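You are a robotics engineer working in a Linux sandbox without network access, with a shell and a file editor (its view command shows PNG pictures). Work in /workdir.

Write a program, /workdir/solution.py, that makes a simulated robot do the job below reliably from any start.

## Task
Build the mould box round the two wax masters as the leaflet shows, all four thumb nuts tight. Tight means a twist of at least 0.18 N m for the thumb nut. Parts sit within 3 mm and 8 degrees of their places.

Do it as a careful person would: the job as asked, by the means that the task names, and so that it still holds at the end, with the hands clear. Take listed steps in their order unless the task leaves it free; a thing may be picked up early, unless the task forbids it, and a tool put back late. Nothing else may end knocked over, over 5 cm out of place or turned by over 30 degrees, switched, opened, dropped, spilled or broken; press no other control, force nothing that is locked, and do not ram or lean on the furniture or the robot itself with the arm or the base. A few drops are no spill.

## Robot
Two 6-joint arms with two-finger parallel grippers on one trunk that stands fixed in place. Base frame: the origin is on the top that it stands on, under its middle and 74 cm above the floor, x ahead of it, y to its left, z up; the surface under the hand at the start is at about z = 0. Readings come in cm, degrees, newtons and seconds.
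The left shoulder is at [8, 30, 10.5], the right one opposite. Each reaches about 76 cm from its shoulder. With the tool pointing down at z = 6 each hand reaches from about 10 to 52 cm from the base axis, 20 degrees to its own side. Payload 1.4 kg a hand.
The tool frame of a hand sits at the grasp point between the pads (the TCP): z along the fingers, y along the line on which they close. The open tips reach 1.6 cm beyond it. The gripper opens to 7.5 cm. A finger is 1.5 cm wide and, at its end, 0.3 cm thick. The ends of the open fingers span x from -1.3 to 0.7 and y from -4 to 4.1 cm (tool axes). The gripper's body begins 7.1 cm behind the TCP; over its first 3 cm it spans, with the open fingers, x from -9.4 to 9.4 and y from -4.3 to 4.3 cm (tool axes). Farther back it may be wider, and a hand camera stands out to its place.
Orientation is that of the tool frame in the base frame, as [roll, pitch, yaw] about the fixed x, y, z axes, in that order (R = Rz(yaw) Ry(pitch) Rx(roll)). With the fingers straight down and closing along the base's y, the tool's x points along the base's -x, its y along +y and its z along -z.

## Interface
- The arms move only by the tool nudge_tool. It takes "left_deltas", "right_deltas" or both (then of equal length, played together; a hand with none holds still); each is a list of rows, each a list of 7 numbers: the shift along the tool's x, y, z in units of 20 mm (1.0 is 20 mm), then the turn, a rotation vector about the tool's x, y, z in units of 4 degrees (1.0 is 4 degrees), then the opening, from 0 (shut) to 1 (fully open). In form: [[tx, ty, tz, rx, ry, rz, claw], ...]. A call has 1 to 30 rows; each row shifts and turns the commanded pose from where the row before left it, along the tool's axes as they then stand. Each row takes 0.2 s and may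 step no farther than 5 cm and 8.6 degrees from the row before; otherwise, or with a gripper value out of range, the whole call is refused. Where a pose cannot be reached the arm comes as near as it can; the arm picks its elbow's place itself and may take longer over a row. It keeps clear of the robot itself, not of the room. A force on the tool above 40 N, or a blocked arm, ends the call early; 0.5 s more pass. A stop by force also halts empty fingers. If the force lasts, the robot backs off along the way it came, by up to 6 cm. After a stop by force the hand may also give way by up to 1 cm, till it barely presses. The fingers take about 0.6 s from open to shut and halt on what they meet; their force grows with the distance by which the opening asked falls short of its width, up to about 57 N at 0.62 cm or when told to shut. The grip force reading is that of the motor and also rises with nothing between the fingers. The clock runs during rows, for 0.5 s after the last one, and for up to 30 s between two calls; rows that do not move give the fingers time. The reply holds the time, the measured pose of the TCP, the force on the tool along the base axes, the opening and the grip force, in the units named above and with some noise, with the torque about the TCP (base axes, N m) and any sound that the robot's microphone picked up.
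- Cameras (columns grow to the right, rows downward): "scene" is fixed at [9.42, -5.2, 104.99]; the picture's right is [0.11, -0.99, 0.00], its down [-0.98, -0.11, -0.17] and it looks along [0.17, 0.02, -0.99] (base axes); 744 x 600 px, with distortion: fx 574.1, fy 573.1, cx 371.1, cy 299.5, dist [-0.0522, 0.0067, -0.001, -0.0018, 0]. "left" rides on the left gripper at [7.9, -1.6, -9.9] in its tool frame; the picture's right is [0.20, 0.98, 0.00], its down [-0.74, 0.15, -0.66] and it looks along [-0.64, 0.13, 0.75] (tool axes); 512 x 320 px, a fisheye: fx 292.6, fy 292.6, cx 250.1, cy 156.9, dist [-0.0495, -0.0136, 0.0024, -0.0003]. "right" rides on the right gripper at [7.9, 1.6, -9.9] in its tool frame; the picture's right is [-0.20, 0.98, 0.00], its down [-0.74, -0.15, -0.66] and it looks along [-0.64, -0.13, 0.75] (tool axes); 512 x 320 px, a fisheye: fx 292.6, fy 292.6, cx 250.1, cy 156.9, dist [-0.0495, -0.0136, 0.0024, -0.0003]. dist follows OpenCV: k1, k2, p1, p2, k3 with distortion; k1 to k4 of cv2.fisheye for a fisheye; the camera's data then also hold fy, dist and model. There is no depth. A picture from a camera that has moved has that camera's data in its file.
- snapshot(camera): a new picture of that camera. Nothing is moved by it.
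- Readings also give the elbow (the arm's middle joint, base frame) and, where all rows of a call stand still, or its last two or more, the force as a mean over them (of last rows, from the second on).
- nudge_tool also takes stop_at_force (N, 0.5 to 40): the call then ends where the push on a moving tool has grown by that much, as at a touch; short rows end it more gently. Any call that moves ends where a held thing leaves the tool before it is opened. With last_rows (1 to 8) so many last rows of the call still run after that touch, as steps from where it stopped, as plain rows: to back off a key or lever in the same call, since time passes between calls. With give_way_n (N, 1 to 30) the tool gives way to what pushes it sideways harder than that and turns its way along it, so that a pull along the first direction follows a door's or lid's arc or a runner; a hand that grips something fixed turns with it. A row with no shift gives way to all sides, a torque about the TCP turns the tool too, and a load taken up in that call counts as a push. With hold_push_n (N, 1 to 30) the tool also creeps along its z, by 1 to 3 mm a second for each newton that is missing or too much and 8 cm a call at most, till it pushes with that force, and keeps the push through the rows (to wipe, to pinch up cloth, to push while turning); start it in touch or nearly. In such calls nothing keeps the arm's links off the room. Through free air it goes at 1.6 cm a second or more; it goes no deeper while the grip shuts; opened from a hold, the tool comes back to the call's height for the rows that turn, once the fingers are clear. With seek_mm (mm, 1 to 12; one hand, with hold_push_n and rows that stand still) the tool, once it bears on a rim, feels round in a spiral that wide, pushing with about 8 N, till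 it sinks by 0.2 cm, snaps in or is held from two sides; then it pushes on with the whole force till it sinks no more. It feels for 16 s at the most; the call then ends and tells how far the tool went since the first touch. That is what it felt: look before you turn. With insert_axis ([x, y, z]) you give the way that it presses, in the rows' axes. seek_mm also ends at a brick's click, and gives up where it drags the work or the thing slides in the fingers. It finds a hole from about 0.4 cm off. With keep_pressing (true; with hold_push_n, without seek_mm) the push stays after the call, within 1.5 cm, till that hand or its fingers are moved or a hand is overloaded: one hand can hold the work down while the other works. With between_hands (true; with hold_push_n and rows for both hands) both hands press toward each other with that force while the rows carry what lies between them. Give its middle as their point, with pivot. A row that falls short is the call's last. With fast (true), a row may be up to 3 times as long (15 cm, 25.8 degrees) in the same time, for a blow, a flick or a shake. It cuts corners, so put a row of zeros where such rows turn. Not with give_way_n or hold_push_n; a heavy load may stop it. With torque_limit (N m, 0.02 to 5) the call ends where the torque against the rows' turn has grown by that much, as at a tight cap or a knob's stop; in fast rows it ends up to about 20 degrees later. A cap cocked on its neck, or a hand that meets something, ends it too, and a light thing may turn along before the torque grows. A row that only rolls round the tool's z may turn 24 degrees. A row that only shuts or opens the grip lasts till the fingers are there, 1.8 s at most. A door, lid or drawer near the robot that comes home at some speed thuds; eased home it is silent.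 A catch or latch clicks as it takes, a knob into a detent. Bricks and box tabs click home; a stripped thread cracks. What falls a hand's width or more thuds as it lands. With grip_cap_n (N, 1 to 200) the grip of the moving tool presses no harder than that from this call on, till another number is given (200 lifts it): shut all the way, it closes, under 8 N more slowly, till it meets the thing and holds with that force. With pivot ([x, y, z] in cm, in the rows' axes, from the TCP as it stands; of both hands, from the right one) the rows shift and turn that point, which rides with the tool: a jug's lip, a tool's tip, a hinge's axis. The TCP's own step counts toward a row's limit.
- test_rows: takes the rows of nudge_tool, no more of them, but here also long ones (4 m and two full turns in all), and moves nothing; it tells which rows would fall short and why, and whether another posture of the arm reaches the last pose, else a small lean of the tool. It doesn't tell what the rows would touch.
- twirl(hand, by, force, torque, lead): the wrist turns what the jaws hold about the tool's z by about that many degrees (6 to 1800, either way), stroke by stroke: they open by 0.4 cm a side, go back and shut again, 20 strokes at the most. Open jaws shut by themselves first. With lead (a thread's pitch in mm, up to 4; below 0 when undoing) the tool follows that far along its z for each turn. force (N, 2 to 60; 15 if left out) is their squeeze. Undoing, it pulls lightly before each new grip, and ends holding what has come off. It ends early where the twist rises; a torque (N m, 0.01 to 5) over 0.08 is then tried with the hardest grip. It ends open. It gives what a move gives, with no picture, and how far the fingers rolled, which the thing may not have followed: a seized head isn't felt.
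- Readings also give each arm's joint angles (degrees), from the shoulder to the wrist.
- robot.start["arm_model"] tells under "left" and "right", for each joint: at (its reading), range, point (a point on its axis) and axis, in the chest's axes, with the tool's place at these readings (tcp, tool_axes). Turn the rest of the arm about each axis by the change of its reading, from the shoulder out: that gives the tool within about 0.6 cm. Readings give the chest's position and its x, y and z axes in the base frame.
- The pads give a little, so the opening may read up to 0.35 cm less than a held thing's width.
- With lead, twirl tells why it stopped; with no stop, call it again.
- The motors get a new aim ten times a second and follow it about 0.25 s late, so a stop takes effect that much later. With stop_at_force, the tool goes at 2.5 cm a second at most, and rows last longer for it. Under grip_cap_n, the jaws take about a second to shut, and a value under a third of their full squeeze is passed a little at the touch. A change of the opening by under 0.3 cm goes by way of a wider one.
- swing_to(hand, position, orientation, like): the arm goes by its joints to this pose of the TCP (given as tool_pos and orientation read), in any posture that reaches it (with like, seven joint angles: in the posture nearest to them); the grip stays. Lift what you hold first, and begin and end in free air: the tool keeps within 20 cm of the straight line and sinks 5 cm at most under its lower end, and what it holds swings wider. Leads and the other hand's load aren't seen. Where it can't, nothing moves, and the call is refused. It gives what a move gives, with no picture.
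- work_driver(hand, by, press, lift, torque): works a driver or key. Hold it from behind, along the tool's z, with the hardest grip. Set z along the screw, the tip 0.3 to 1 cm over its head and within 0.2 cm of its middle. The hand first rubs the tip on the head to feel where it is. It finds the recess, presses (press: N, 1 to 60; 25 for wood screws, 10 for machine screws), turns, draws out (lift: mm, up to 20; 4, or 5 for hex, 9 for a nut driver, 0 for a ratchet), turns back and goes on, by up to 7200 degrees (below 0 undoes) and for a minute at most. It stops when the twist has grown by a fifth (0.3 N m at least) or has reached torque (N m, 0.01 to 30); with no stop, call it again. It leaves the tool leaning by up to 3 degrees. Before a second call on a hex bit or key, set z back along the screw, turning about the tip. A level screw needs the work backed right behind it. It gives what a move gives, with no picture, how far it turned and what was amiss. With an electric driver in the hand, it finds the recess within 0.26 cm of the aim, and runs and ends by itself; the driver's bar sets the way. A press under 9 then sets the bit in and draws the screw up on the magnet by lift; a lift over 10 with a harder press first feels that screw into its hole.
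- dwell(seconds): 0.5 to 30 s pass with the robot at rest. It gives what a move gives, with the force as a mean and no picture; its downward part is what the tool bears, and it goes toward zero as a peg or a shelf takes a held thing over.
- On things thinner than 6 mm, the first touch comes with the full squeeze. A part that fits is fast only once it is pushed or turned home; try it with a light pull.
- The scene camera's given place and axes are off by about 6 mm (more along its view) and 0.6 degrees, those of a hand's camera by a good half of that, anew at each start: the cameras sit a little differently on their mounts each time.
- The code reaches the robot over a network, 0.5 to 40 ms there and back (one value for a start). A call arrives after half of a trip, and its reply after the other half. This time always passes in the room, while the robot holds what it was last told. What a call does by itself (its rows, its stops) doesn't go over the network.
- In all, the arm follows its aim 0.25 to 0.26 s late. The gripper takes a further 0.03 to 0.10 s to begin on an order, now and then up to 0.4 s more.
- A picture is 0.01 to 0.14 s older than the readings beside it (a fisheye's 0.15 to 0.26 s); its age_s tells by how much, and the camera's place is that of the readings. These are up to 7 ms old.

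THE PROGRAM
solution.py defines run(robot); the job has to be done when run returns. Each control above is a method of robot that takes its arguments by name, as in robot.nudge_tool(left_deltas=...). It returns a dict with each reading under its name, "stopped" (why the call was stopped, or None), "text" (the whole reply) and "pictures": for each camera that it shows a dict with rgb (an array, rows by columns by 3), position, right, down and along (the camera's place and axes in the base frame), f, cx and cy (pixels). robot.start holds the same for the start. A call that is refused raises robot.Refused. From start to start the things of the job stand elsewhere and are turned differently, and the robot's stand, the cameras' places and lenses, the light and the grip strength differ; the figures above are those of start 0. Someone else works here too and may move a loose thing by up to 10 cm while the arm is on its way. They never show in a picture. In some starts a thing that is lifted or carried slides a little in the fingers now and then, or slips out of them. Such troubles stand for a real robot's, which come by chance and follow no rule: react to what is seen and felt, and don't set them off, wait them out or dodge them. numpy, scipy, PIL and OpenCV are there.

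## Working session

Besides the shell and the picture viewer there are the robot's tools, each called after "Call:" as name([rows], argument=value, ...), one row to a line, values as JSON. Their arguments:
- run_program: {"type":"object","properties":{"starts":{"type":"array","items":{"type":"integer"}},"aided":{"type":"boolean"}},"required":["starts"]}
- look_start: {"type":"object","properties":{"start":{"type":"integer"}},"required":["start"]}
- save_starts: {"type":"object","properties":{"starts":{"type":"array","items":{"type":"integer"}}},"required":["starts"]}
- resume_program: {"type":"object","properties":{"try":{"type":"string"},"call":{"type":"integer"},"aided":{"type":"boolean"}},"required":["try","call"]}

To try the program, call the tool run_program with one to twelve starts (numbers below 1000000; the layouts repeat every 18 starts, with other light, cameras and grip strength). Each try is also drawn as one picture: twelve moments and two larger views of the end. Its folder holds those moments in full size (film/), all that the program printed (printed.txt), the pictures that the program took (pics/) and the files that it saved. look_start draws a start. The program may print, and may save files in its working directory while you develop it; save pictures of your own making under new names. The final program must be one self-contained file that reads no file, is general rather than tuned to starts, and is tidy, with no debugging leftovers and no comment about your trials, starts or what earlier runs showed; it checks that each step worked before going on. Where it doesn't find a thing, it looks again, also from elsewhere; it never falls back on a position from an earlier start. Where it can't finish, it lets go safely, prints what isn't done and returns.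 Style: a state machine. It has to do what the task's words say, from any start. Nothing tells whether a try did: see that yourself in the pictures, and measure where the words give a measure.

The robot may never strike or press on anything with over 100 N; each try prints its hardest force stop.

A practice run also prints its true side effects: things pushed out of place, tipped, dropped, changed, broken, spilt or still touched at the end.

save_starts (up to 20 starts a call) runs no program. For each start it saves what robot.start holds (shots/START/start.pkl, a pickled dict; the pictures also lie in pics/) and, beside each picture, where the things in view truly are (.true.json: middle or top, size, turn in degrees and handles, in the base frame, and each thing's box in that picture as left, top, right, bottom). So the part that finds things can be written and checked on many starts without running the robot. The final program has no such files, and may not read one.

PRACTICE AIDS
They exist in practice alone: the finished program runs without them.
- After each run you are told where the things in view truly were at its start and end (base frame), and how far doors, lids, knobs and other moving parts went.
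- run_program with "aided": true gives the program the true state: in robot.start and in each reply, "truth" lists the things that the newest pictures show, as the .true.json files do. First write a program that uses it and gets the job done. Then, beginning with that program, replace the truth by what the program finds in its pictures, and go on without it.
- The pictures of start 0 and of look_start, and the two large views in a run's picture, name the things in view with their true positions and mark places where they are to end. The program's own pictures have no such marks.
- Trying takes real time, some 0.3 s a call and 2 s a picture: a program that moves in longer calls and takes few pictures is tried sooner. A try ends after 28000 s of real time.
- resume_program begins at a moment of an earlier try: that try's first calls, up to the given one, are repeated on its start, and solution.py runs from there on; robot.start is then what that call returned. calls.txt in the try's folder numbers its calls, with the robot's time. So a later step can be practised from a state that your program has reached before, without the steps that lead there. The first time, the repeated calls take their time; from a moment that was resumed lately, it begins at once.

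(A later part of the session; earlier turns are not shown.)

```bash
cd /workdir/dev; cat src/p5* src/p6*
```

```text
# ======================================================================================
# The kinds of things, how they are gripped, and where they belong
# ======================================================================================

@dataclass(eq=False)
class Kind:
    name: str
    boxes: list
    edges: object = None
    folds: int = 2                  # in so many turns about its z it is the same
    holds: list = ()                # poses of the tool in its frame, each with a cost
    width: float = 0.0              # between the pads
    room: float = 2.0               # by which the fingers stand wider on the way in
    squeeze: float = 30.0
    entry: float = 0.0              # above its seat, where it meets what guides it
    caught: float = 0.3             # above its seat, from where it can only slide into it
    rise: float = 7.5               # above its seat, where it clears all that is there
    held_edges: object = None


@dataclass(eq=False)
class Thing:
    kind: Kind
    T: np.ndarray
    trust: float = 0.0

    @property
    def boxes(self):
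        return [box.at(self.T) for box in self.kind.boxes]

    @property
    def place(self):
        return self.T[:3, 3]


@dataclass(eq=False)
class Seat:
    kind: Kind
    T: np.ndarray                   # in the plate's frame
    filled: bool = False
    proud: float = 0.0              # by which a nut still stands above it
    loose: bool = False             # a nut that is not known to be tight

    @property
    def done(self):
        return self.filled and not self.loose


def holds_at(places, best):
    tilts = (-45, -38, -30, -20, -10, 0, 10, 20, 30, 38, 45, 52)
    return [(tool_pose(p, 0, tilt), cost + abs(tilt - best) / 25) for p, cost in places for tilt in tilts]


def wall_kind(name, length):
    return Kind(name, [block(length, 0.4, 0, 4.4)], wall_edges(length, False), 2, holds_at([((3.3 - length / 2, 0, 4.1), 0)], 15),
                width=0.4, room=1.6, squeeze=55, entry=4.5, caught=2.8, rise=5.4, held_edges=wall_edges(length, True))


ROSE = Kind("rose", [drum(3.7, 0, 2.6)], rose_edges, 24, holds_at([((0, 0, 2.2), 0)], 10), width=3.6, entry=0.65)
DAISY = Kind("daisy", [drum(3.8, 0, 2.2)], daisy_edges, 24, holds_at([((0, 0, 2.1), 0)], 10), width=3.7, entry=0.65)
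POST = Kind("post", [block(2.2, 2.2, 0, 4.5)], post_edges, 4, holds_at([((0, 0, 3.6), 0), ((0, 0, 2.6), 0.4)], 10),
            width=2.2, squeeze=50, entry=6.53, caught=2.8, rise=9.0)
LONG_WALL, SHORT_WALL = WALLS = wall_kind("long wall", 10.5), wall_kind("short wall", 6.5)
FRAME = Kind("frame", FRAME_BARS, frame_edges, 2,
             holds_at([((x, y, z), abs(x) / 3 + z - 1.15) for x in (0, -1.7, 1.7) for y in (4.2, -4.2) for z in (1.15, 1.75)], 15),
             width=2.0, room=1.8, squeeze=50, entry=2.03, caught=1.1, rise=4.0)
NUT = Kind("nut", [drum(2.5, 0, 1.6)], nut_edges, 24, holds_at([((0, 0, 1.9), 0)], 0), width=2.5, squeeze=45, entry=1.23, rise=3.7)
WALL_REST = Kind("wall rest", [block(13, 16.5, 0, 0.8)] + [block(6, 1.4, 0, 1.8, 0, y) for y in (-6.3, -2.1, 2.1, 6.3)])
FRAME_REST = Kind("frame rest", [block(1.2, 13.4, 0, 1.2, x) for x in (3.5, -3.5)] + [block(7, 2, 0, 1.2)])
LEAFLET = Kind("leaflet", [Box(pose(ry(rad(22)), (-2.4, 0, 0)) @ pose(None, (4, 0, 15)), np.array([4, 21.3, 16]))])
THREAD_START, THREAD_PITCH = 0.8, 0.13


def leaflet_steps():
    """The seats, step by step. Within a step the order is free."""
    return [[Seat(kind, upright(*pin, PLATE_TOP)) for kind, pin in zip((ROSE, DAISY), PINS)],
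            [Seat(POST, upright(*stud, PLATE_TOP)) for stud in STUDS],
            [Seat(LONG_WALL, upright(x, 0, PLATE_TOP, np.pi / 2)) for x in (4, -4)]
            + [Seat(SHORT_WALL, upright(0, y, PLATE_TOP)) for y in (6, -6)],
            [Seat(FRAME, upright(0, 0, 6.1, np.pi / 2))],
            [Seat(NUT, upright(*stud, 6.9), proud=THREAD_START, loose=True) for stud in STUDS]]


# ======================================================================================
# Planning
# ======================================================================================

@cache
def hand_points(side, gap):
    """Points on the surface of the gripper and of its camera, in the tool's frame."""
    points = []
    for z in (1.62, 1.2, 0.6, 0, -0.6, -1.2, -1.9, -2.6, -3.3, -4, -4.7):
        back = np.interp(z, (-4.6, -3.5, -2.2, 1.4, 1.62), (-9, -6, -4, -0.8, -0.3))
        thick = np.interp(z, (-4.6, -0.97, 1.62), (2.25, 0.73, 0.31))
        points += [(x, sign * (gap / 2 + y), z) for x in np.linspace(back, 0.5, int((0.5 - back) / 0.8) + 2)
                   for sign in (-1, 1) for y in (0, thick)]
    points += [(x, y, -5.5) for x in np.linspace(-9.4, 0.6, 10) for y in np.linspace(-4.6, 4.6, 9)]
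    points += [(x, y, z) for x in (-9.4, -4.4, 0.6) for y in (-4.6, 0, 4.6) for z in (-8, -11, -15, -20)]
    camera = Box(pose(None, (8.6, -1.6 * SIDES[side], -10.6)), np.full(3, 1.6)).points(1.6)
    return np.vstack([points, camera, [(x, -0.2 * x * SIDES[side], -10.5) for x in (2, 3.5, 5, 6.5)]])


def clearance(points, boxes):
    """The least distance of points from boxes and from the table, up to 3 cm."""
    low, high = points.min(axis=0) - 3, points.max(axis=0) + 3
    least = min(3.0, points[:, 2].min() + 0.5)
    for box in boxes:
        if (box.bounds[1] > low).all() and (box.bounds[0] < high).all():
            least = min(least, box.distance(points).min())
    return least


def arm_room(side, q, T, points, boxes):
    """The clearance of points of the tool at T, of the wrist and of the elbow."""
    joints = [frame[:3, 3] + 6 * way for frame in links(side, q)[2:4] for way in (X, Y, -X, -Y)]
    return min(clearance(apply(T, points), boxes), clearance(np.array(joints), boxes))


def within_reach(arm, T):
    """The pose T, leaning outward as little as it takes where the wrist cannot bend so far."""
    for _ in range(3):
        q = arm.joints(T, 1)[0]
        excess = q[3] - JOINT_HIGH[3] + rad(4.5)
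        if excess < rad(0.3):
            break
        T = pose(turn_by(-1.2 * excess * rz(q[0])[:, 1]) @ T[:3, :3], T[:3, 3])
    return T


def backed(arm, T, rise):
    """A pose drawn back along the fingers till it is so much higher."""
    return within_reach(arm, T @ pose(None, (0, 0, rise / min(T[2, 2], -0.6))))


def strain(arm, poses, gap, boxes):
    """A cost for how near the poses come to the joints' limits and to the boxes; infinite if too near."""
    postures = [arm.joints(T, 1) for T in poses]
    margin = min(15.0, *(margin for _, margin in postures))
    if margin < 3:
        return np.inf
    room = min(arm_room(arm.side, q, T, hand_points(arm.side, gap), boxes) for T, (q, _) in zip(poses, postures))
    return np.inf if room < 0.15 else 6 / margin + 0.5 / min(room, 1.5) + 0.2 * abs(postures[0][0][5])


def taking_strain(arm, kind, T, boxes):
    if joints_for(arm.side, T)[1] < -12:
        return np.inf
    poses = [within_reach(arm, T), backed(arm, T, 6), backed(arm, T, 3), backed(arm, moved(T, 2 * Z), 4.5)]
    leaning = deg(norm(step_between(T, poses[0])[3:]))
    return np.inf if leaning > 11 else leaning / 3 + strain(arm, poses, kind.width + kind.room, boxes)


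def putting_strain(arm, kind, T, boxes):
    poses = [T, moved(T, kind.rise * Z)]
    return np.inf if any(joints_for(arm.side, T)[1] < -8 for T in poses) else strain(arm, poses, kind.width + 0.9, boxes)


def turns_of(kind, T):
    """The poses in which a thing at T is the same."""
    return [T @ pose(rz(2 * np.pi * k / kind.folds)) for k in range(kind.folds)]


def spin_range(arm, place, hold, boxes):
    """The widest sweep, clockwise, of a hand that holds a nut there: its first and last turn of the nut's frame."""
    yaws = rad(np.arange(200, -201, -10)) + np.arctan2(*(place - arm_base(arm.side))[1::-1])
    free = [putting_strain(arm, NUT, upright(*place, yaw) @ hold, boxes) < 3 for yaw in yaws]
    ends = np.flatnonzero(np.diff(np.r_[False, free, False])).reshape(-1, 2)
    first, after = max(ends, key=lambda run: run[1] - run[0], default=(0, 1))
    return yaws[first], yaws[after - 1]


def ways_to(q0, q1):
    """Ways between two postures, first the straight one, then higher, wider and nearer arcs."""
    share = np.linspace(0, 1, 49)[:, None]
    yield q0 + (q1 - q0) * share
    level = q0 + (q1 - q0) * (1 - np.cos(np.pi * np.clip((share - 0.08) / 0.84, 0, 1))) / 2
    height = np.sin(np.pi * np.minimum(np.minimum(share, 1 - share) / 0.5, 0.5))
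    for shoulder, elbow in ((4, 0), (8, 0), (13, 0), (0, -12), (0, -25), (20, 8), (30, 20), (45, 35)):
        yield np.clip(level + height * rad([0, -shoulder, elbow, 0, 0, 0]), JOINT_LOW + 0.01, JOINT_HIGH - 0.01)


def paced(side, way, pace=4.0):
    """Joint angles along a way, one set a row."""
    tools = [links(side, q)[-1] for q in way]
    steps = np.array([step_between(A, B) for A, B in zip(tools, tools[1:])])
    rows = np.r_[0, np.cumsum(np.maximum(norm(steps[:, :3], axis=1) / pace, deg(norm(steps[:, 3:], axis=1)) / 7.5) + 1e-6)]
    speed = np.minimum(1, np.minimum(*[np.arange(1, int(rows[-1]) + 5)[::k] for k in (1, -1)]) / 3.5)
    at = np.cumsum(speed) / speed.sum() * rows[-1]
    return np.array([np.interp(at, rows, joint) for joint in way.T]).T


def way_between(arm, T, points, boxes, wanted=1.3):
    """Joint angles on which the points of the tool's frame reach the pose T clear of the boxes, or None."""
    goal, margin = arm.joints(T)
    if margin < 0:
        return None

    def room(tool, q):
        return min(arm_room(arm.side, q, tool, points, boxes), body_room(arm.side, q, tool) + wanted)

    ends = [(room(tool, q), tool[:3, 3]) for tool, q in ((arm.T, arm.q), (T, goal))]
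    best, least_lack = None, np.inf
    for way in ways_to(arm.q, goal):
        lack = 0.0
        for q in way:
            tool = arm.calibration.tool(arm.side, q, arm.play)
            need = min(wanted, *(free - 0.1 + 0.2 * norm(tool[:3, 3] - place) for free, place in ends))
            free = room(tool, q)
            lack = max(lack, need - free if free > min(need - 0.15, 0.4) else np.inf)
            if lack >= least_lack:
                break
        else:
            best, least_lack = way, lack
            if lack == 0:
                break
    return None if best is None else paced(arm.side, best)


# ======================================================================================
# Finding things on the table
# ======================================================================================

CELL = 0.5
CELLS = np.stack(np.meshgrid(np.arange(2, 68, CELL), np.arange(-56, 62, CELL), [0.0], indexing="ij"), -1)[:, :, 0]
# Kind, its tint, the height of the middle of its patch, and the least and most area of that patch.
PATCHES = [(ROSE, "red", 1.5, 5, 15), (DAISY, "yellow", 1.2, 7.5, 17), (NUT, "yellow", 0.9, 3, 8.5), (POST, "pale", 4.5, 0.9, 9)]


def tints(view):
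    """Masks of the pixels by their colour beside that of the table."""
    uv = view.project(CELLS[8:-24:4, 16:-32:4])
    colours = sample(view.colour, uv)[view.shows(uv)]
    colours = colours[np.abs(colours[:, 2] - np.median(colours[:, 2])) < 0.2] if len(colours) else np.zeros((1, 3))
    table = np.median(colours[colours[:, 1] >= np.percentile(colours[:, 1], 60)], axis=0)
    light, green, warm = np.moveaxis(cv2.GaussianBlur(view.colour - table.astype(np.float32), (0, 0), 0.8), -1, 0)
    grey = (green < -0.1) & (np.abs(warm) < 0.25)
    return {"table": (green > -0.1) & (np.abs(warm) < 0.22), "grey": grey, "pale": grey & (light > -0.25),
            "yellow": (green > 0.15) & (warm > 0.5), "red": (green < -0.4) & (warm > 0.2),
            "wood": (green < 0.15) & (green > -0.45) & (warm > 0.3), "blue": warm < -0.35}


def in_sight(view, points, hiders):
    """Which points the view shows, and not too flatly."""
    rays = points - view.T[:3, 3]
    shown = view.shows(view.project(points)) & (-rays[..., 2] > 0.4 * norm(rays, axis=-1))
    shown[shown] = unhidden(points[shown], view.T[:3, 3], hiders)
    return shown


def from_above(views, tint, z):
    """For each cell at the height z, the share of the views that show this tint there, and of those that show the table."""
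    votes = np.zeros((3,) + CELLS.shape[:2])
    for view in views:
        uv, shown = view.project(CELLS + z * Z), in_sight(view, CELLS + z * Z, view.hiders)
        votes += shown * np.array([sample(view.tints[name].astype(np.float32), uv) for name in (tint, "table")] + [shown])
    return votes[:2] / np.maximum(votes[2], 1)


def stencil(inner, outer, yaw):
    """Weights of cells: 1 within a rectangle, and -1 from there to a larger one."""
    reach = np.arange(-int(norm(outer) / 2 / CELL), int(norm(outer) / 2 / CELL) + 1) * CELL
    places = np.abs(np.stack(np.meshgrid(reach, reach, indexing="ij"), -1) @ rz(yaw)[:2, :2])
    inside = [np.clip((np.divide(size, 2) - places) / CELL + 0.5, 0, 1).prod(axis=-1) for size in (inner, outer)]
    return (2 * inside[0] - inside[1]).astype(np.float32)


def find_rectangle(views, tint, z, size, yaws, least, allowed=True):
    """The pose of a rectangle of this tint with the table round it, or None."""
    share, table = from_above(views, tint, z)
    evidence = np.clip(share - 2 * table, -1, 1).astype(np.float32)
    best = None
    for yaw in rad(yaws):
        weights = stencil(size, np.add(size, 3), yaw)
        score = cv2.filter2D(evidence, -1, weights / np.abs(weights).sum(), borderType=cv2.BORDER_CONSTANT) * allowed
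        if score.max() > least:
            best, least = upright(*CELLS.reshape(-1, 3)[score.argmax()], yaw), score.max()
    return best


def left_edge(views):
    """How far the table reaches on the left, where the room's wall stands."""
    grey, table = from_above(views, "grey", 0)
    return CELLS[0, np.argmax(np.cumsum((table - 2 * grey + 0.01)[20:].sum(axis=0) * (CELLS[0, :, 1] > 38))), 1]


def fit_upright(view, kind, T, shift, turn, search):
    """Fits a thing that stands at about T. A post or a rose is tried at several turns if turn is None."""
    turns = {POST: (0, 30, 60), ROSE: (0, 18, 36, 54)}.get(kind, (0,)) if turn is None else (0,)
    doubt = spread([shift, shift, 0.1], [0.3, 0.3, turn or 12])
    fits = [fit_edges(view, kind.edges, T @ pose(rz(rad(by))), doubt, search, (5, 3, 2, 2), view.hiders) for by in turns]
    return max(fits, key=lambda fit: fit.agreement)


def sighting(view, kind, fit):
    """A fit as a thing. It counts the more the nearer and the better it was seen."""
    return Thing(kind, upright(*fit.T[:3, 3], heading(fit.T)), fit.agreement * fit.share / norm(fit.T[:3, 3] - view.T[:3, 3]))


def small_things(view):
    """The masters, nuts and posts that stand on the table in this view."""
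    found = []
    for kind, tint, z, least, most in PATCHES:
        mask = cv2.morphologyEx(view.tints[tint].astype(np.uint8) & view.open, cv2.MORPH_CLOSE, np.ones((5, 5)))
        _, _, stats, centres = cv2.connectedComponentsWithStats(mask)
        places = view.on_level(centres[1:], z)
        distances = norm(places - view.T[:3, 3], axis=1)
        areas = stats[1:, cv2.CC_STAT_AREA] * (distances / view.focal[0]) ** 2
        for x, y, _ in places[(areas > least) & (areas < most) & (distances < 55) & in_sight(view, places, view.hiders)]:
            fit = fit_upright(view, kind, upright(x, y), 1.0, None, 9)
            if fit.agreement > 0.55 and fit.share > 0.6:
                found.append(sighting(view, kind, fit))
    return found


def is_gone(view, thing):
    """Whether the view shows plainly that a small thing is no longer there."""
    for kind, tint, z, *_ in PATCHES:
        if kind is thing.kind and norm(thing.place - view.T[:3, 3]) < 40:
            points = thing.place + [(x, y, z) for x, y in product(np.linspace(-1.8, 1.8, 10), repeat=2)]
            return in_sight(view, points, view.hiders).all() and sample(view.tints[tint].astype(np.float32), view.project(points)[None]).sum() < 2
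    return False


def best_sighting(views, kind, T):
    """The best that the four nearest views of the place T show of such a thing there; its trust is 0 if that is poor."""
    views = sorted((view for view in views if in_sight(view, T[None, :3, 3] + Z, view.hiders)[0]),
                   key=lambda view: norm(view.T[:3, 3] - T[:3, 3]))[:4]
    fits = [(view, fit_upright(view, kind, T, 0.4, 3, 9)) for view in views]
    return max((sighting(view, kind, fit) for view, fit in fits if fit.agreement > 0.45),
               key=lambda thing: thing.trust, default=Thing(kind, T))


def find_frame(views):
    """The frame, and its rest if it lies on that."""
    T = find_rectangle(views, "blue", 1.5, (14.4, 10.4), range(0, 180, 5), 0.3)
    if T is None:
        return []
    frame = max((best_sighting(views, FRAME, moved(T, z * Z)) for z in (1.2, 0)), key=lambda thing: thing.trust)
    rest = Thing(FRAME_REST, moved(frame.T, -frame.place[2] * Z))
    return [] if not frame.trust else [frame, rest] if frame.place[2] > 0.6 else [frame]


def find_walls(views):
    """The walls' rest and the walls that stand in its slots, the long ones at one end and the short at the other."""
    T = find_rectangle(views, "wood", 0.4, (13, 16.5), np.arange(0, 180, 2.5), 0.5)
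    if T is None:
        return []
    slots = list(zip((LONG_WALL, LONG_WALL, SHORT_WALL, SHORT_WALL), (6.3, 2.1, -2.1, -6.3)))
    walls = max(([best_sighting(views, kind, T @ upright(0, end * y, 0.8)) for kind, y in slots] for end in (1, -1)),
                key=lambda walls: sum(wall.trust for wall in walls))
    return [Thing(WALL_REST, T)] + [wall for wall in walls if wall.trust]


SPOTS = CELLS[6:-4:6, 6:-12:6].reshape(-1, 3) + 2 * Z


@cache
def lookouts(arm):
    """Poses of the open hand to look from: each with its joint angles, and with how well it shows each of the spots."""
    view, sign = arm.view(Shot(arm.side, arm.robot.start["pictures"][arm.side], arm.q, arm.play, FULL_GAP)), SIDES[arm.side]
    view.open = cv2.erode(view.open, np.ones((23, 23)))
    found = []
    for x, y, z, yaw, tilt, roll in product((20, 28, 36), (0, 9, 18, 27, 36), (15, 21), range(-120, 121, 30), (-30, -15, 0, 15), (-15, 0, 15)):
        T = tool_pose((x, sign * y, z), yaw, tilt, roll)
        q, margin = joints_for(arm.side, T)
        if margin > 12:
            view.T = T @ arm.mount
            distances = norm(SPOTS - view.T[:3, 3], axis=1)
            found.append((T, q, in_sight(view, SPOTS, arm_boxes(arm.side, q)[:2]) * np.clip((54 - distances) / 24, 0, 0.85)))
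    return [np.array(column, np.float32) for column in zip(*found)]
```

```bash
cd /workdir/dev; cat src/p1* src/p4*
```

```text
from collections import Counter
from dataclasses import dataclass, field
from functools import cache, cached_property
from itertools import product

import cv2
import numpy as np
from scipy.optimize import linear_sum_assignment
from scipy.spatial.transform import Rotation

rad, deg, norm = np.radians, np.degrees, np.linalg.norm
X, Y, Z = np.eye(3)


# ======================================================================================
# Poses (4 x 4 matrices, cm)
# ======================================================================================

def rx(a):
    c, s = np.cos(a), np.sin(a)
    return np.array([[1, 0, 0], [0, c, -s], [0, s, c]])


def ry(a):
    c, s = np.cos(a), np.sin(a)
    return np.array([[c, 0, s], [0, 1, 0], [-s, 0, c]])


def rz(a):
    c, s = np.cos(a), np.sin(a)
    return np.array([[c, -s, 0], [s, c, 0], [0, 0, 1]])


def pose(R=None, p=(0, 0, 0)):
    T = np.eye(4)
    if R is not None:
        T[:3, :3] = R
    T[:3, 3] = p
    return T


def upright(x, y, z=0.0, yaw=0.0):
    return pose(rz(yaw), (x, y, z))


def inv(T):
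    return pose(T[:3, :3].T, -T[:3, :3].T @ T[:3, 3])


def apply(T, points):
    return np.asarray(points, float) @ T[:3, :3].T + T[:3, 3]


def moved(T, shift):
    return pose(T[:3, :3], T[:3, 3] + shift)


def turn_of(R):
    return cv2.Rodrigues(np.ascontiguousarray(R))[0].ravel()


def turn_by(v):
    return cv2.Rodrigues(np.array(v, float))[0]


def step_by(x):
    """The pose of a shift x[:3] and a rotation vector x[3:]."""
    return pose(turn_by(x[3:]), x[:3])


def step_between(A, B):
    """The step, in A's axes, that leads from A to B."""
    D = inv(A) @ B
    return np.r_[D[:3, 3], turn_of(D[:3, :3])]


def blend(A, B, share):
    return A @ step_by(share * step_between(A, B))


def near(A, B, shift, turn):
    """Whether two poses lie within so many centimetres and degrees."""
    step = step_between(A, B)
    return norm(step[:3]) < shift and deg(norm(step[3:])) < turn


def carry_over(T):
    """Turns a small step of a frame into the same step of the frame that it sees at T."""
    R, p = T[:3, :3], T[:3, 3]
    A = np.zeros((6, 6))
    A[:3, :3] = A[3:, 3:] = R.T
    A[:3, 3:] = R.T @ np.cross(np.eye(3), p).T
    return A


def spread(shift, turn):
    """The covariance of a pose from standard deviations in cm and degrees."""
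    return np.diag(np.r_[np.broadcast_to(shift, 3), rad(np.broadcast_to(turn, 3))] ** 2)


def heading(T):
    return np.arctan2(T[1, 0], T[0, 0])


def lean(T):
    """Degrees by which the z axis is off the vertical."""
    return deg(np.arccos(np.clip(T[2, 2], -1, 1)))


def tool_pose(p, yaw=0.0, tilt=0.0, roll=0.0):
    """Fingers down, the camera looking along yaw, the fingers leaning that way by tilt (degrees)."""
    return pose(rz(rad(yaw)) @ ry(rad(-tilt)) @ np.diag([-1.0, 1, -1]) @ rx(rad(roll)), p)


# ======================================================================================
# Arm kinematics. Joints: azimuth, shoulder, elbow, wrist pitch, wrist side, wrist roll.
# ======================================================================================

SIDES = {"left": 1, "right": -1}
UPPER_ARM, FOREARM, FOREARM_RISE = 26.4, np.hypot(24.5, 6.0), np.arctan2(6.0, 24.5)
FLANGE_TO_TOOL = pose([[0, 0, 1], [0, 1, 0], [-1, 0, 0]], (16.63, 0, -4.4))
JOINT_LOW = rad([-148, -88, -88, -88, -88, -118])
JOINT_HIGH = rad([148, 118, 85, 88, 88, 118])
JOINT_AXES = (2, 1, 1, 1, 2, 0)


def arm_base(side):
    return np.array([6.0, 30.0 * SIDES[side], 10.5])


def links(side, q):
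    """The frames of the six joints, then the tool's."""
    frames = [pose(rz(q[0]), arm_base(side))]
    for link in (pose(ry(q[1]), (2, 0, 0)), pose(ry(q[2]), (0, 0, UPPER_ARM)), pose(ry(q[3]), (24.5, 0, 6)),
                 pose(rz(q[4]), (7.4, 0, 0)), pose(rx(q[5])), FLANGE_TO_TOOL):
        frames.append(frames[-1] @ link)
    return frames


def rod_distance(points, axis, start, end, radius):
    """The least distance of points from a cylinder round an axis through the origin."""
    along = points @ axis
    side, face = norm(points - np.outer(along, axis), axis=1) - radius, np.maximum(start - along, along - end)
    return (np.hypot(np.maximum(side, 0), np.maximum(face, 0)) + np.minimum(np.maximum(side, face), 0)).min()


def body_room(side, q, T):
    """Centimetres left between a hand and the pedestal, shoulder and upper arm of its own arm."""
    if norm(T[:2, 3] - arm_base(side)[:2]) > 24:
        return 10.0
    points = apply(inv(pose(rz(q[0]), arm_base(side))) @ T, hand_points(side, 3.8))
    return min(rod_distance(points, Z, -10.5, -2, 4.7), rod_distance(points - 2 * X, Y, -5, 5, 4.6),
               rod_distance(points - 2 * X, ry(q[1])[:, 2], 0, UPPER_ARM, 2.15))


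def joints_for(side, T):
    """The joint angles for a tool pose, and about how many degrees are left to the nearest limit."""
    flange = T @ inv(FLANGE_TO_TOOL)
    wrist = flange[:3, 3] - arm_base(side)
    azimuth = np.arctan2(wrist[1], wrist[0])
    R = rz(-azimuth) @ flange[:3, :3]
    swing, pitch = np.arcsin(np.clip(R[1, 0], -1, 1)), np.arctan2(-R[2, 0], R[0, 0])
    rest = (ry(pitch) @ rz(swing)).T @ R
    out = np.hypot(wrist[0], wrist[1]) - 2 - 7.4 * np.cos(pitch)
    up = wrist[2] + 7.4 * np.sin(pitch)
    span = np.hypot(out, up)
    bend = np.arccos(np.clip((UPPER_ARM ** 2 + span ** 2 - FOREARM ** 2) / (2 * UPPER_ARM * span), -1, 1))
    shoulder = np.arctan2(out, up) - bend
    fore = FOREARM_RISE - np.arctan2(up - UPPER_ARM * np.cos(shoulder), out - UPPER_ARM * np.sin(shoulder))
    q = np.array([azimuth, shoulder, fore - shoulder, pitch - fore, swing, np.arctan2(rest[2, 1], rest[1, 1])])
    stretch = UPPER_ARM + FOREARM - 0.2 - span
    return q, min(deg(np.minimum(q - JOINT_LOW, JOINT_HIGH - q).min()), 5 * stretch, 4 * body_room(side, q, T))


def jacobian(frames):
    """Steps of the tool, in its own axes, per radian of each joint."""
    tool = frames[-1]
    axes = np.array([F[:3, k] for F, k in zip(frames, JOINT_AXES)])
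    arms = tool[:3, 3] - np.array([F[:3, 3] for F in frames[:6]])
    return np.vstack([(np.cross(axes, arms) @ tool[:3, :3]).T, (axes @ tool[:3, :3]).T])



# ======================================================================================
# The arms: calibration against the plate, and motion in true poses
# ======================================================================================

MASSES = [(1, (0, 0, 13), 1.2), (2, (12, 0, 6), 0.9), (3, (4, 0, 0), 0.45), (4, (3, 0, 0), 0.4), (6, (-1, 0, -8), 0.75)]
FRICTION = rad([0.10, 0.22, 0.14, 0.18, 0.17, 0.17])
FULL_GAP = 7.5


def gravity(frames):
    """The torques of the arm's weight on its joints, N m."""
    torque = np.zeros(6)
    for link, centre, mass in MASSES:
        centre = apply(frames[link], centre)
        for j in range(min(link + 1, 6)):
            axis, arm = frames[j][:3, JOINT_AXES[j]], centre - frames[j][:3, 3]
            torque[j] += 0.0981 * mass * (axis[1] * arm[0] - axis[0] * arm[1])
    return torque


class Calibration:
    """A Kalman filter for the plate's place and for how far each hand lies from its readings.

    An arm has six groups of six errors: its foot, its joints' zeros, their sag, their backlash,
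    its tool, and a rest that holds only near the pose where it was seen."""

    REST = spread(0.04, 0.15)

    def __init__(self):
        means, variances = [], []
        for sign in SIDES.values():
            means += [np.r_[0, 0, 0, rad([0.3 * sign, -0.4, 0])], np.zeros(12),
                      rad([-0.1, -0.02, -0.02, -0.04, -0.04, -0.01]), np.zeros(12)]
            variances += [np.diag(spread(0.35, 0.4)), rad([1.0, 1.0, 1.0, 2.0, 2.2, 2.6]) ** 2,
                          rad([0.01, 0.1, 0.25, 0.6, 0.7, 0.3]) ** 2, np.full(6, rad(0.03) ** 2),
                          np.diag(spread(0.2, 0.3)), np.diag(self.REST)]
        self.x = np.concatenate(means + [np.zeros(3)])
        self.P = np.diag(np.concatenate(variances + [np.zeros(3)]))

    @staticmethod
    def part(side):
        first = 36 * list(SIDES).index(side)
        return slice(first, first + 36)

    @property
    def plate(self):
        return upright(self.x[-3], self.x[-2], 0, self.x[-1])

    def guess_plate(self, T, shift, turn):
        self.x[-3:] = T[0, 3], T[1, 3], heading(T)
        self.P[-3:], self.P[:, -3:] = 0, 0
        self.doubt_plate(shift, turn)

    def doubt_plate(self, shift, turn):
        self.P[-3:, -3:] += np.diag([shift, shift, rad(turn)]) ** 2

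    def forget(self, side, way):
        """Lets the rest fade after the hand has gone a way (cm)."""
        rest, keep = slice(self.part(side).stop - 6, self.part(side).stop), np.exp(-way / 15)
        self.x[rest] *= keep
        self.P[rest] *= keep
        self.P[:, rest] *= keep
        self.P[rest, rest] += (1 - keep ** 2) * self.REST

    def tool(self, side, q, play):
        foot, zero, sag, lash, tool, rest = self.x[self.part(side)].reshape(6, 6)
        base = pose(None, arm_base(side))
        frames = links(side, q + zero + sag * gravity(links(side, q)) + lash * play)
        return base @ step_by(foot) @ inv(base) @ frames[-1] @ step_by(tool + rest)

    def tool_slopes(self, side, q, play):
        frames = links(side, q)
        J, H = jacobian(frames), np.zeros((6, len(self.x)))
        H[:, self.part(side)] = np.hstack([carry_over(moved(frames[-1], -arm_base(side))), J, J * gravity(frames),
                                           J * play, np.eye(6), np.eye(6)])
        return H

    def plate_seen(self, side, q, play):
        """The plate in the tool's frame, and its steps per error."""
        T = inv(self.tool(side, q, play)) @ self.plate
        H = -carry_over(T) @ self.tool_slopes(side, q, play)
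        H[:2, -3:-1], H[5, -1] = self.plate[:2, :2].T, 1
        return T, H

    def plate_doubt(self, side, q, play):
        H = self.plate_seen(side, q, play)[1]
        return H @ self.P @ H.T

    def level_doubt(self, side, q, play, T):
        """By how many centimetres the hand may misjudge the height of the table at T."""
        A = carry_over(inv(self.plate) @ T)
        return np.sqrt(A[2] @ self.plate_doubt(side, q, play) @ A[2])

    def learn(self, side, q, play, fit):
        """Takes in a fit of the plate, made with the tool where this calibration had it."""
        before, seen = self.x.copy(), inv(self.tool(side, q, play)) @ fit.T
        information = fit.information / 3
        for _ in range(3):
            T, H = self.plate_seen(side, q, play)
            pull = fit.pull / 3 + information @ (step_between(T, seen) + H @ (self.x - before))
            gain = self.P @ H.T @ np.linalg.inv(information @ H @ self.P @ H.T + np.eye(6))
            self.x = before + gain @ pull
        P = self.P - gain @ information @ H @ self.P
        self.P = (P + P.T) / 2


def eased(count):
    """Shares of a way for so many rows, slow at both ends."""
    return (1 - np.cos(np.pi * np.arange(1, count + 1) / count)) / 2


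def straight(A, B, pace=2.0):
    """Poses from A to B along a line, at pace cm a row at most."""
    way = step_between(A, B)
    count = int(np.ceil(1.57 * max(norm(way[:3]) / pace, deg(norm(way[3:])) / 7, 0.1)))
    return [A @ step_by(share * way) for share in eased(count)]


def arm_boxes(side, q):
    """Boxes round the upper arm, the forearm, the wrist and the gripper."""
    frames = links(side, q)
    sizes = ((1, (0, 0, 13), (4.5, 5, 17.5)), (2, (12, 0, 4), (16.5, 5, 6.5)), (3, (3, 0, 0), (7, 4.5, 5)), (6, (1.5, 0, -9.5), (12, 5, 11.5)))
    return [Box(frames[link] @ pose(None, centre), np.array(half)) for link, centre, half in sizes]


@dataclass
class Shot:
    side: str
    picture: dict
    q: np.ndarray
    play: np.ndarray
    gap: float
    hiders: list = ()


class Arm:
    def __init__(self, robot, side, calibration):
        self.robot, self.side, self.calibration = robot, side, calibration
        self.play, self.way, self.claw = np.zeros(6), np.zeros(6), 1.0
        self.q = joints_for(side, self.pose_in(robot.start))[0]
        self.take(robot.start)
        self.command = self.read
        self.mount = inv(self.read) @ self.camera_in(robot.start["pictures"][side])

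    def pose_in(self, reply):
        angles = reply[self.side + "_orientation"]
        return pose(Rotation.from_euler("xyz", angles, degrees=True).as_matrix(), reply[self.side + "_tool_pos"])

    @staticmethod
    def camera_in(picture):
        axes = np.array([picture["right"], picture["down"], picture["along"]]).T
        return pose(Rotation.from_matrix(axes).as_matrix(), picture["position"])

    def take(self, reply, passed=()):
        """Takes over a reply's readings; passed are the joint angles that led there."""
        self.reply, self.read, self.gap = reply, self.pose_in(reply), reply[self.side + "_finger_gap"]
        q, before = joints_for(self.side, self.read)[0], self.q
        self.calibration.forget(self.side, 30 * np.abs(q - before).max())
        for step in passed:
            before = np.where(np.abs(step - q) > rad(0.7), step, before)
        self.q, self.play = q, np.clip(self.play + (q - before) / rad(0.15), -1, 1)

    def adopt(self, reply):
        """Takes over the readings of a call that left the command wherever the hand got to."""
        self.take(reply)
        self.command, self.way = self.read, np.zeros(6)
        return reply

    @property
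    def T(self):
        return self.calibration.tool(self.side, self.q, self.play)

    def joints(self, T, rounds=3):
        """The readings at which the tool is truly at T, and the degrees left to the nearest limit."""
        read = T
        for _ in range(rounds):
            q = joints_for(self.side, read)[0]
            read = links(self.side, q)[-1] @ inv(self.calibration.tool(self.side, q, self.play)) @ T
        return joints_for(self.side, read)

    def send(self, commands, passed=(), gap=None, **options):
        """Plays commanded poses, after the fingers have gone to a new gap if one is given.

        Returns why the call was stopped or fell short, or None."""
        if gap is not None:
            self.claw, commands = float(np.clip(gap / FULL_GAP, 0, 1)), [self.command] + commands
        rows, stride = [], 3 if options.get("fast") else 1
        for command in commands:
            step = step_between(self.command, command)
            count = int(max(norm(step[:3]) / 4.5, deg(norm(step[3:])) / 8.2) / stride) + 1
            for left in range(count, 0, -1):
                step = step_between(self.command, command) / left
                rows.append([*(step[:3] / 2).tolist(), *(deg(step[3:]) / 4).tolist(), self.claw])
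                self.command = self.command @ step_by(step)
        for first in range(0, len(rows), 30):
            reply = self.robot.nudge_tool(**{self.side + "_deltas": rows[first:first + 30]}, **options)
            stopped = reply["stopped"] or ("out of reach" if "out of reach" in reply["text"] else None)
            if stopped:
                self.adopt(reply)
                return stopped
        self.take(reply, passed)
        return None

    def follow(self, path, free=True, **options):
        """Goes through joint angles, leading each joint by its friction. Returns why it was stopped, or None.

        In free air, the place where it comes to rest tells where the command truly lies."""
        commands, before = [], self.q
        for q in path:
            self.way, before = np.clip(self.way + (q - before) / rad(0.2), -1, 1), q
            commands.append(links(self.side, q + FRICTION * self.way)[-1])
        stopped = self.send(commands + commands[-1:] * 2, path, **options)
        if free and not stopped:
            implied = links(self.side, self.q + FRICTION * self.way)[-1]
            drift = step_between(self.command, implied)
            self.command = blend(self.command, implied, np.clip(max(norm(drift[:3]) / 0.6, deg(norm(drift[3:])) / 1.5), 0.3, 1))
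        return stopped

    def trace(self, poses, **options):
        """Goes through true poses."""
        return self.follow([self.joints(T)[0] for T in poses], **options)

    def slide(self, T, pace=2.0, **options):
        """Moves the tool along a line to the true pose T."""
        return self.trace(straight(self.T, T, pace), **options)

    def lead(self, start, poses, **options):
        """Moves the command as the true poses go on from start, wherever the tool is held back."""
        origin = self.command @ inv(links(self.side, self.joints(start)[0])[-1])
        return self.send([origin @ links(self.side, self.joints(T)[0])[-1] for T in list(poses) + [poses[-1]]], **options)

    def mend(self, T, point, gains):
        """The step of the command that takes away so much of the tool's miss of T, at a point of it."""
        turn = 0.8 * step_between(self.T, T)[3:]
        shift = self.T[:3, :3].T @ ((apply(T, point) - apply(self.T, point)) * gains)
        return step_by(np.r_[shift - np.cross(turn, point), turn])

    def settle(self, T, point=(0, 0, 0), within=0.05, tries=6):
        """Works against the joints' friction till a point of the tool lies as it does at T, above all sideways."""
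        for left in range(tries, -1, -1):
            shift, turn = apply(T, point) - apply(self.T, point), step_between(self.T, T)[3:]
            if norm(shift * [1, 1, 0.35]) < within and deg(norm(turn)) < 9 * within:
                return True
            if left and self.send([self.command @ self.mend(T, point, [1.0, 1.0, 0.7])] * 2):
                break
        return False

    def steer(self, start, poses, point, gains=(0.8, 0.8, 0.3)):
        """Goes through near poses one by one, and mends the miss of each on the way to the next."""
        for before, T in zip([start] + poses, poses):
            self.send([self.command @ self.mend(before, point, gains) @ inv(before) @ T] * 2)

    def set_gap(self, gap, **options):
        return self.send([self.command], gap=gap, **options)

    @property
    def twist(self):
        """The torque about the vertical, N m."""
        return self.reply[self.side + "_ft_torque"][2]

    @property
    def push(self):
        """The upward force on the tool, N."""
        return self.reply[self.side + "_ft_force"][2]

    def picture(self):
        return self.robot.snapshot(camera=self.side)["pictures"][self.side]

    def shoot(self):
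        return Shot(self.side, self.picture(), self.q, self.play, self.gap)

    def view(self, shot):
        """A shot as the calibration now has it, without the fingers."""
        T = self.calibration.tool(self.side, shot.q, shot.play)
        view = View(shot.picture, T @ self.mount, shot.hiders)
        for hull in finger_hulls(shot.gap):
            view.cover(hull, T)
        return view

    def find_mount(self):
        """Finds where the camera sits from the outline of the open fingers."""
        seen = inv(self.mount)
        A = carry_over(seen)
        fit = fit_edges(View(self.picture(), np.eye(4)), finger_edges(self.gap), seen, A @ spread(0.35, 0.3) @ A.T,
                        search=30, reaches=(10, 7, 5, 3, 2, 2))
        if fit.agreement > 0.85:
            self.mount = inv(fit.T)
        return fit.agreement > 0.85
```

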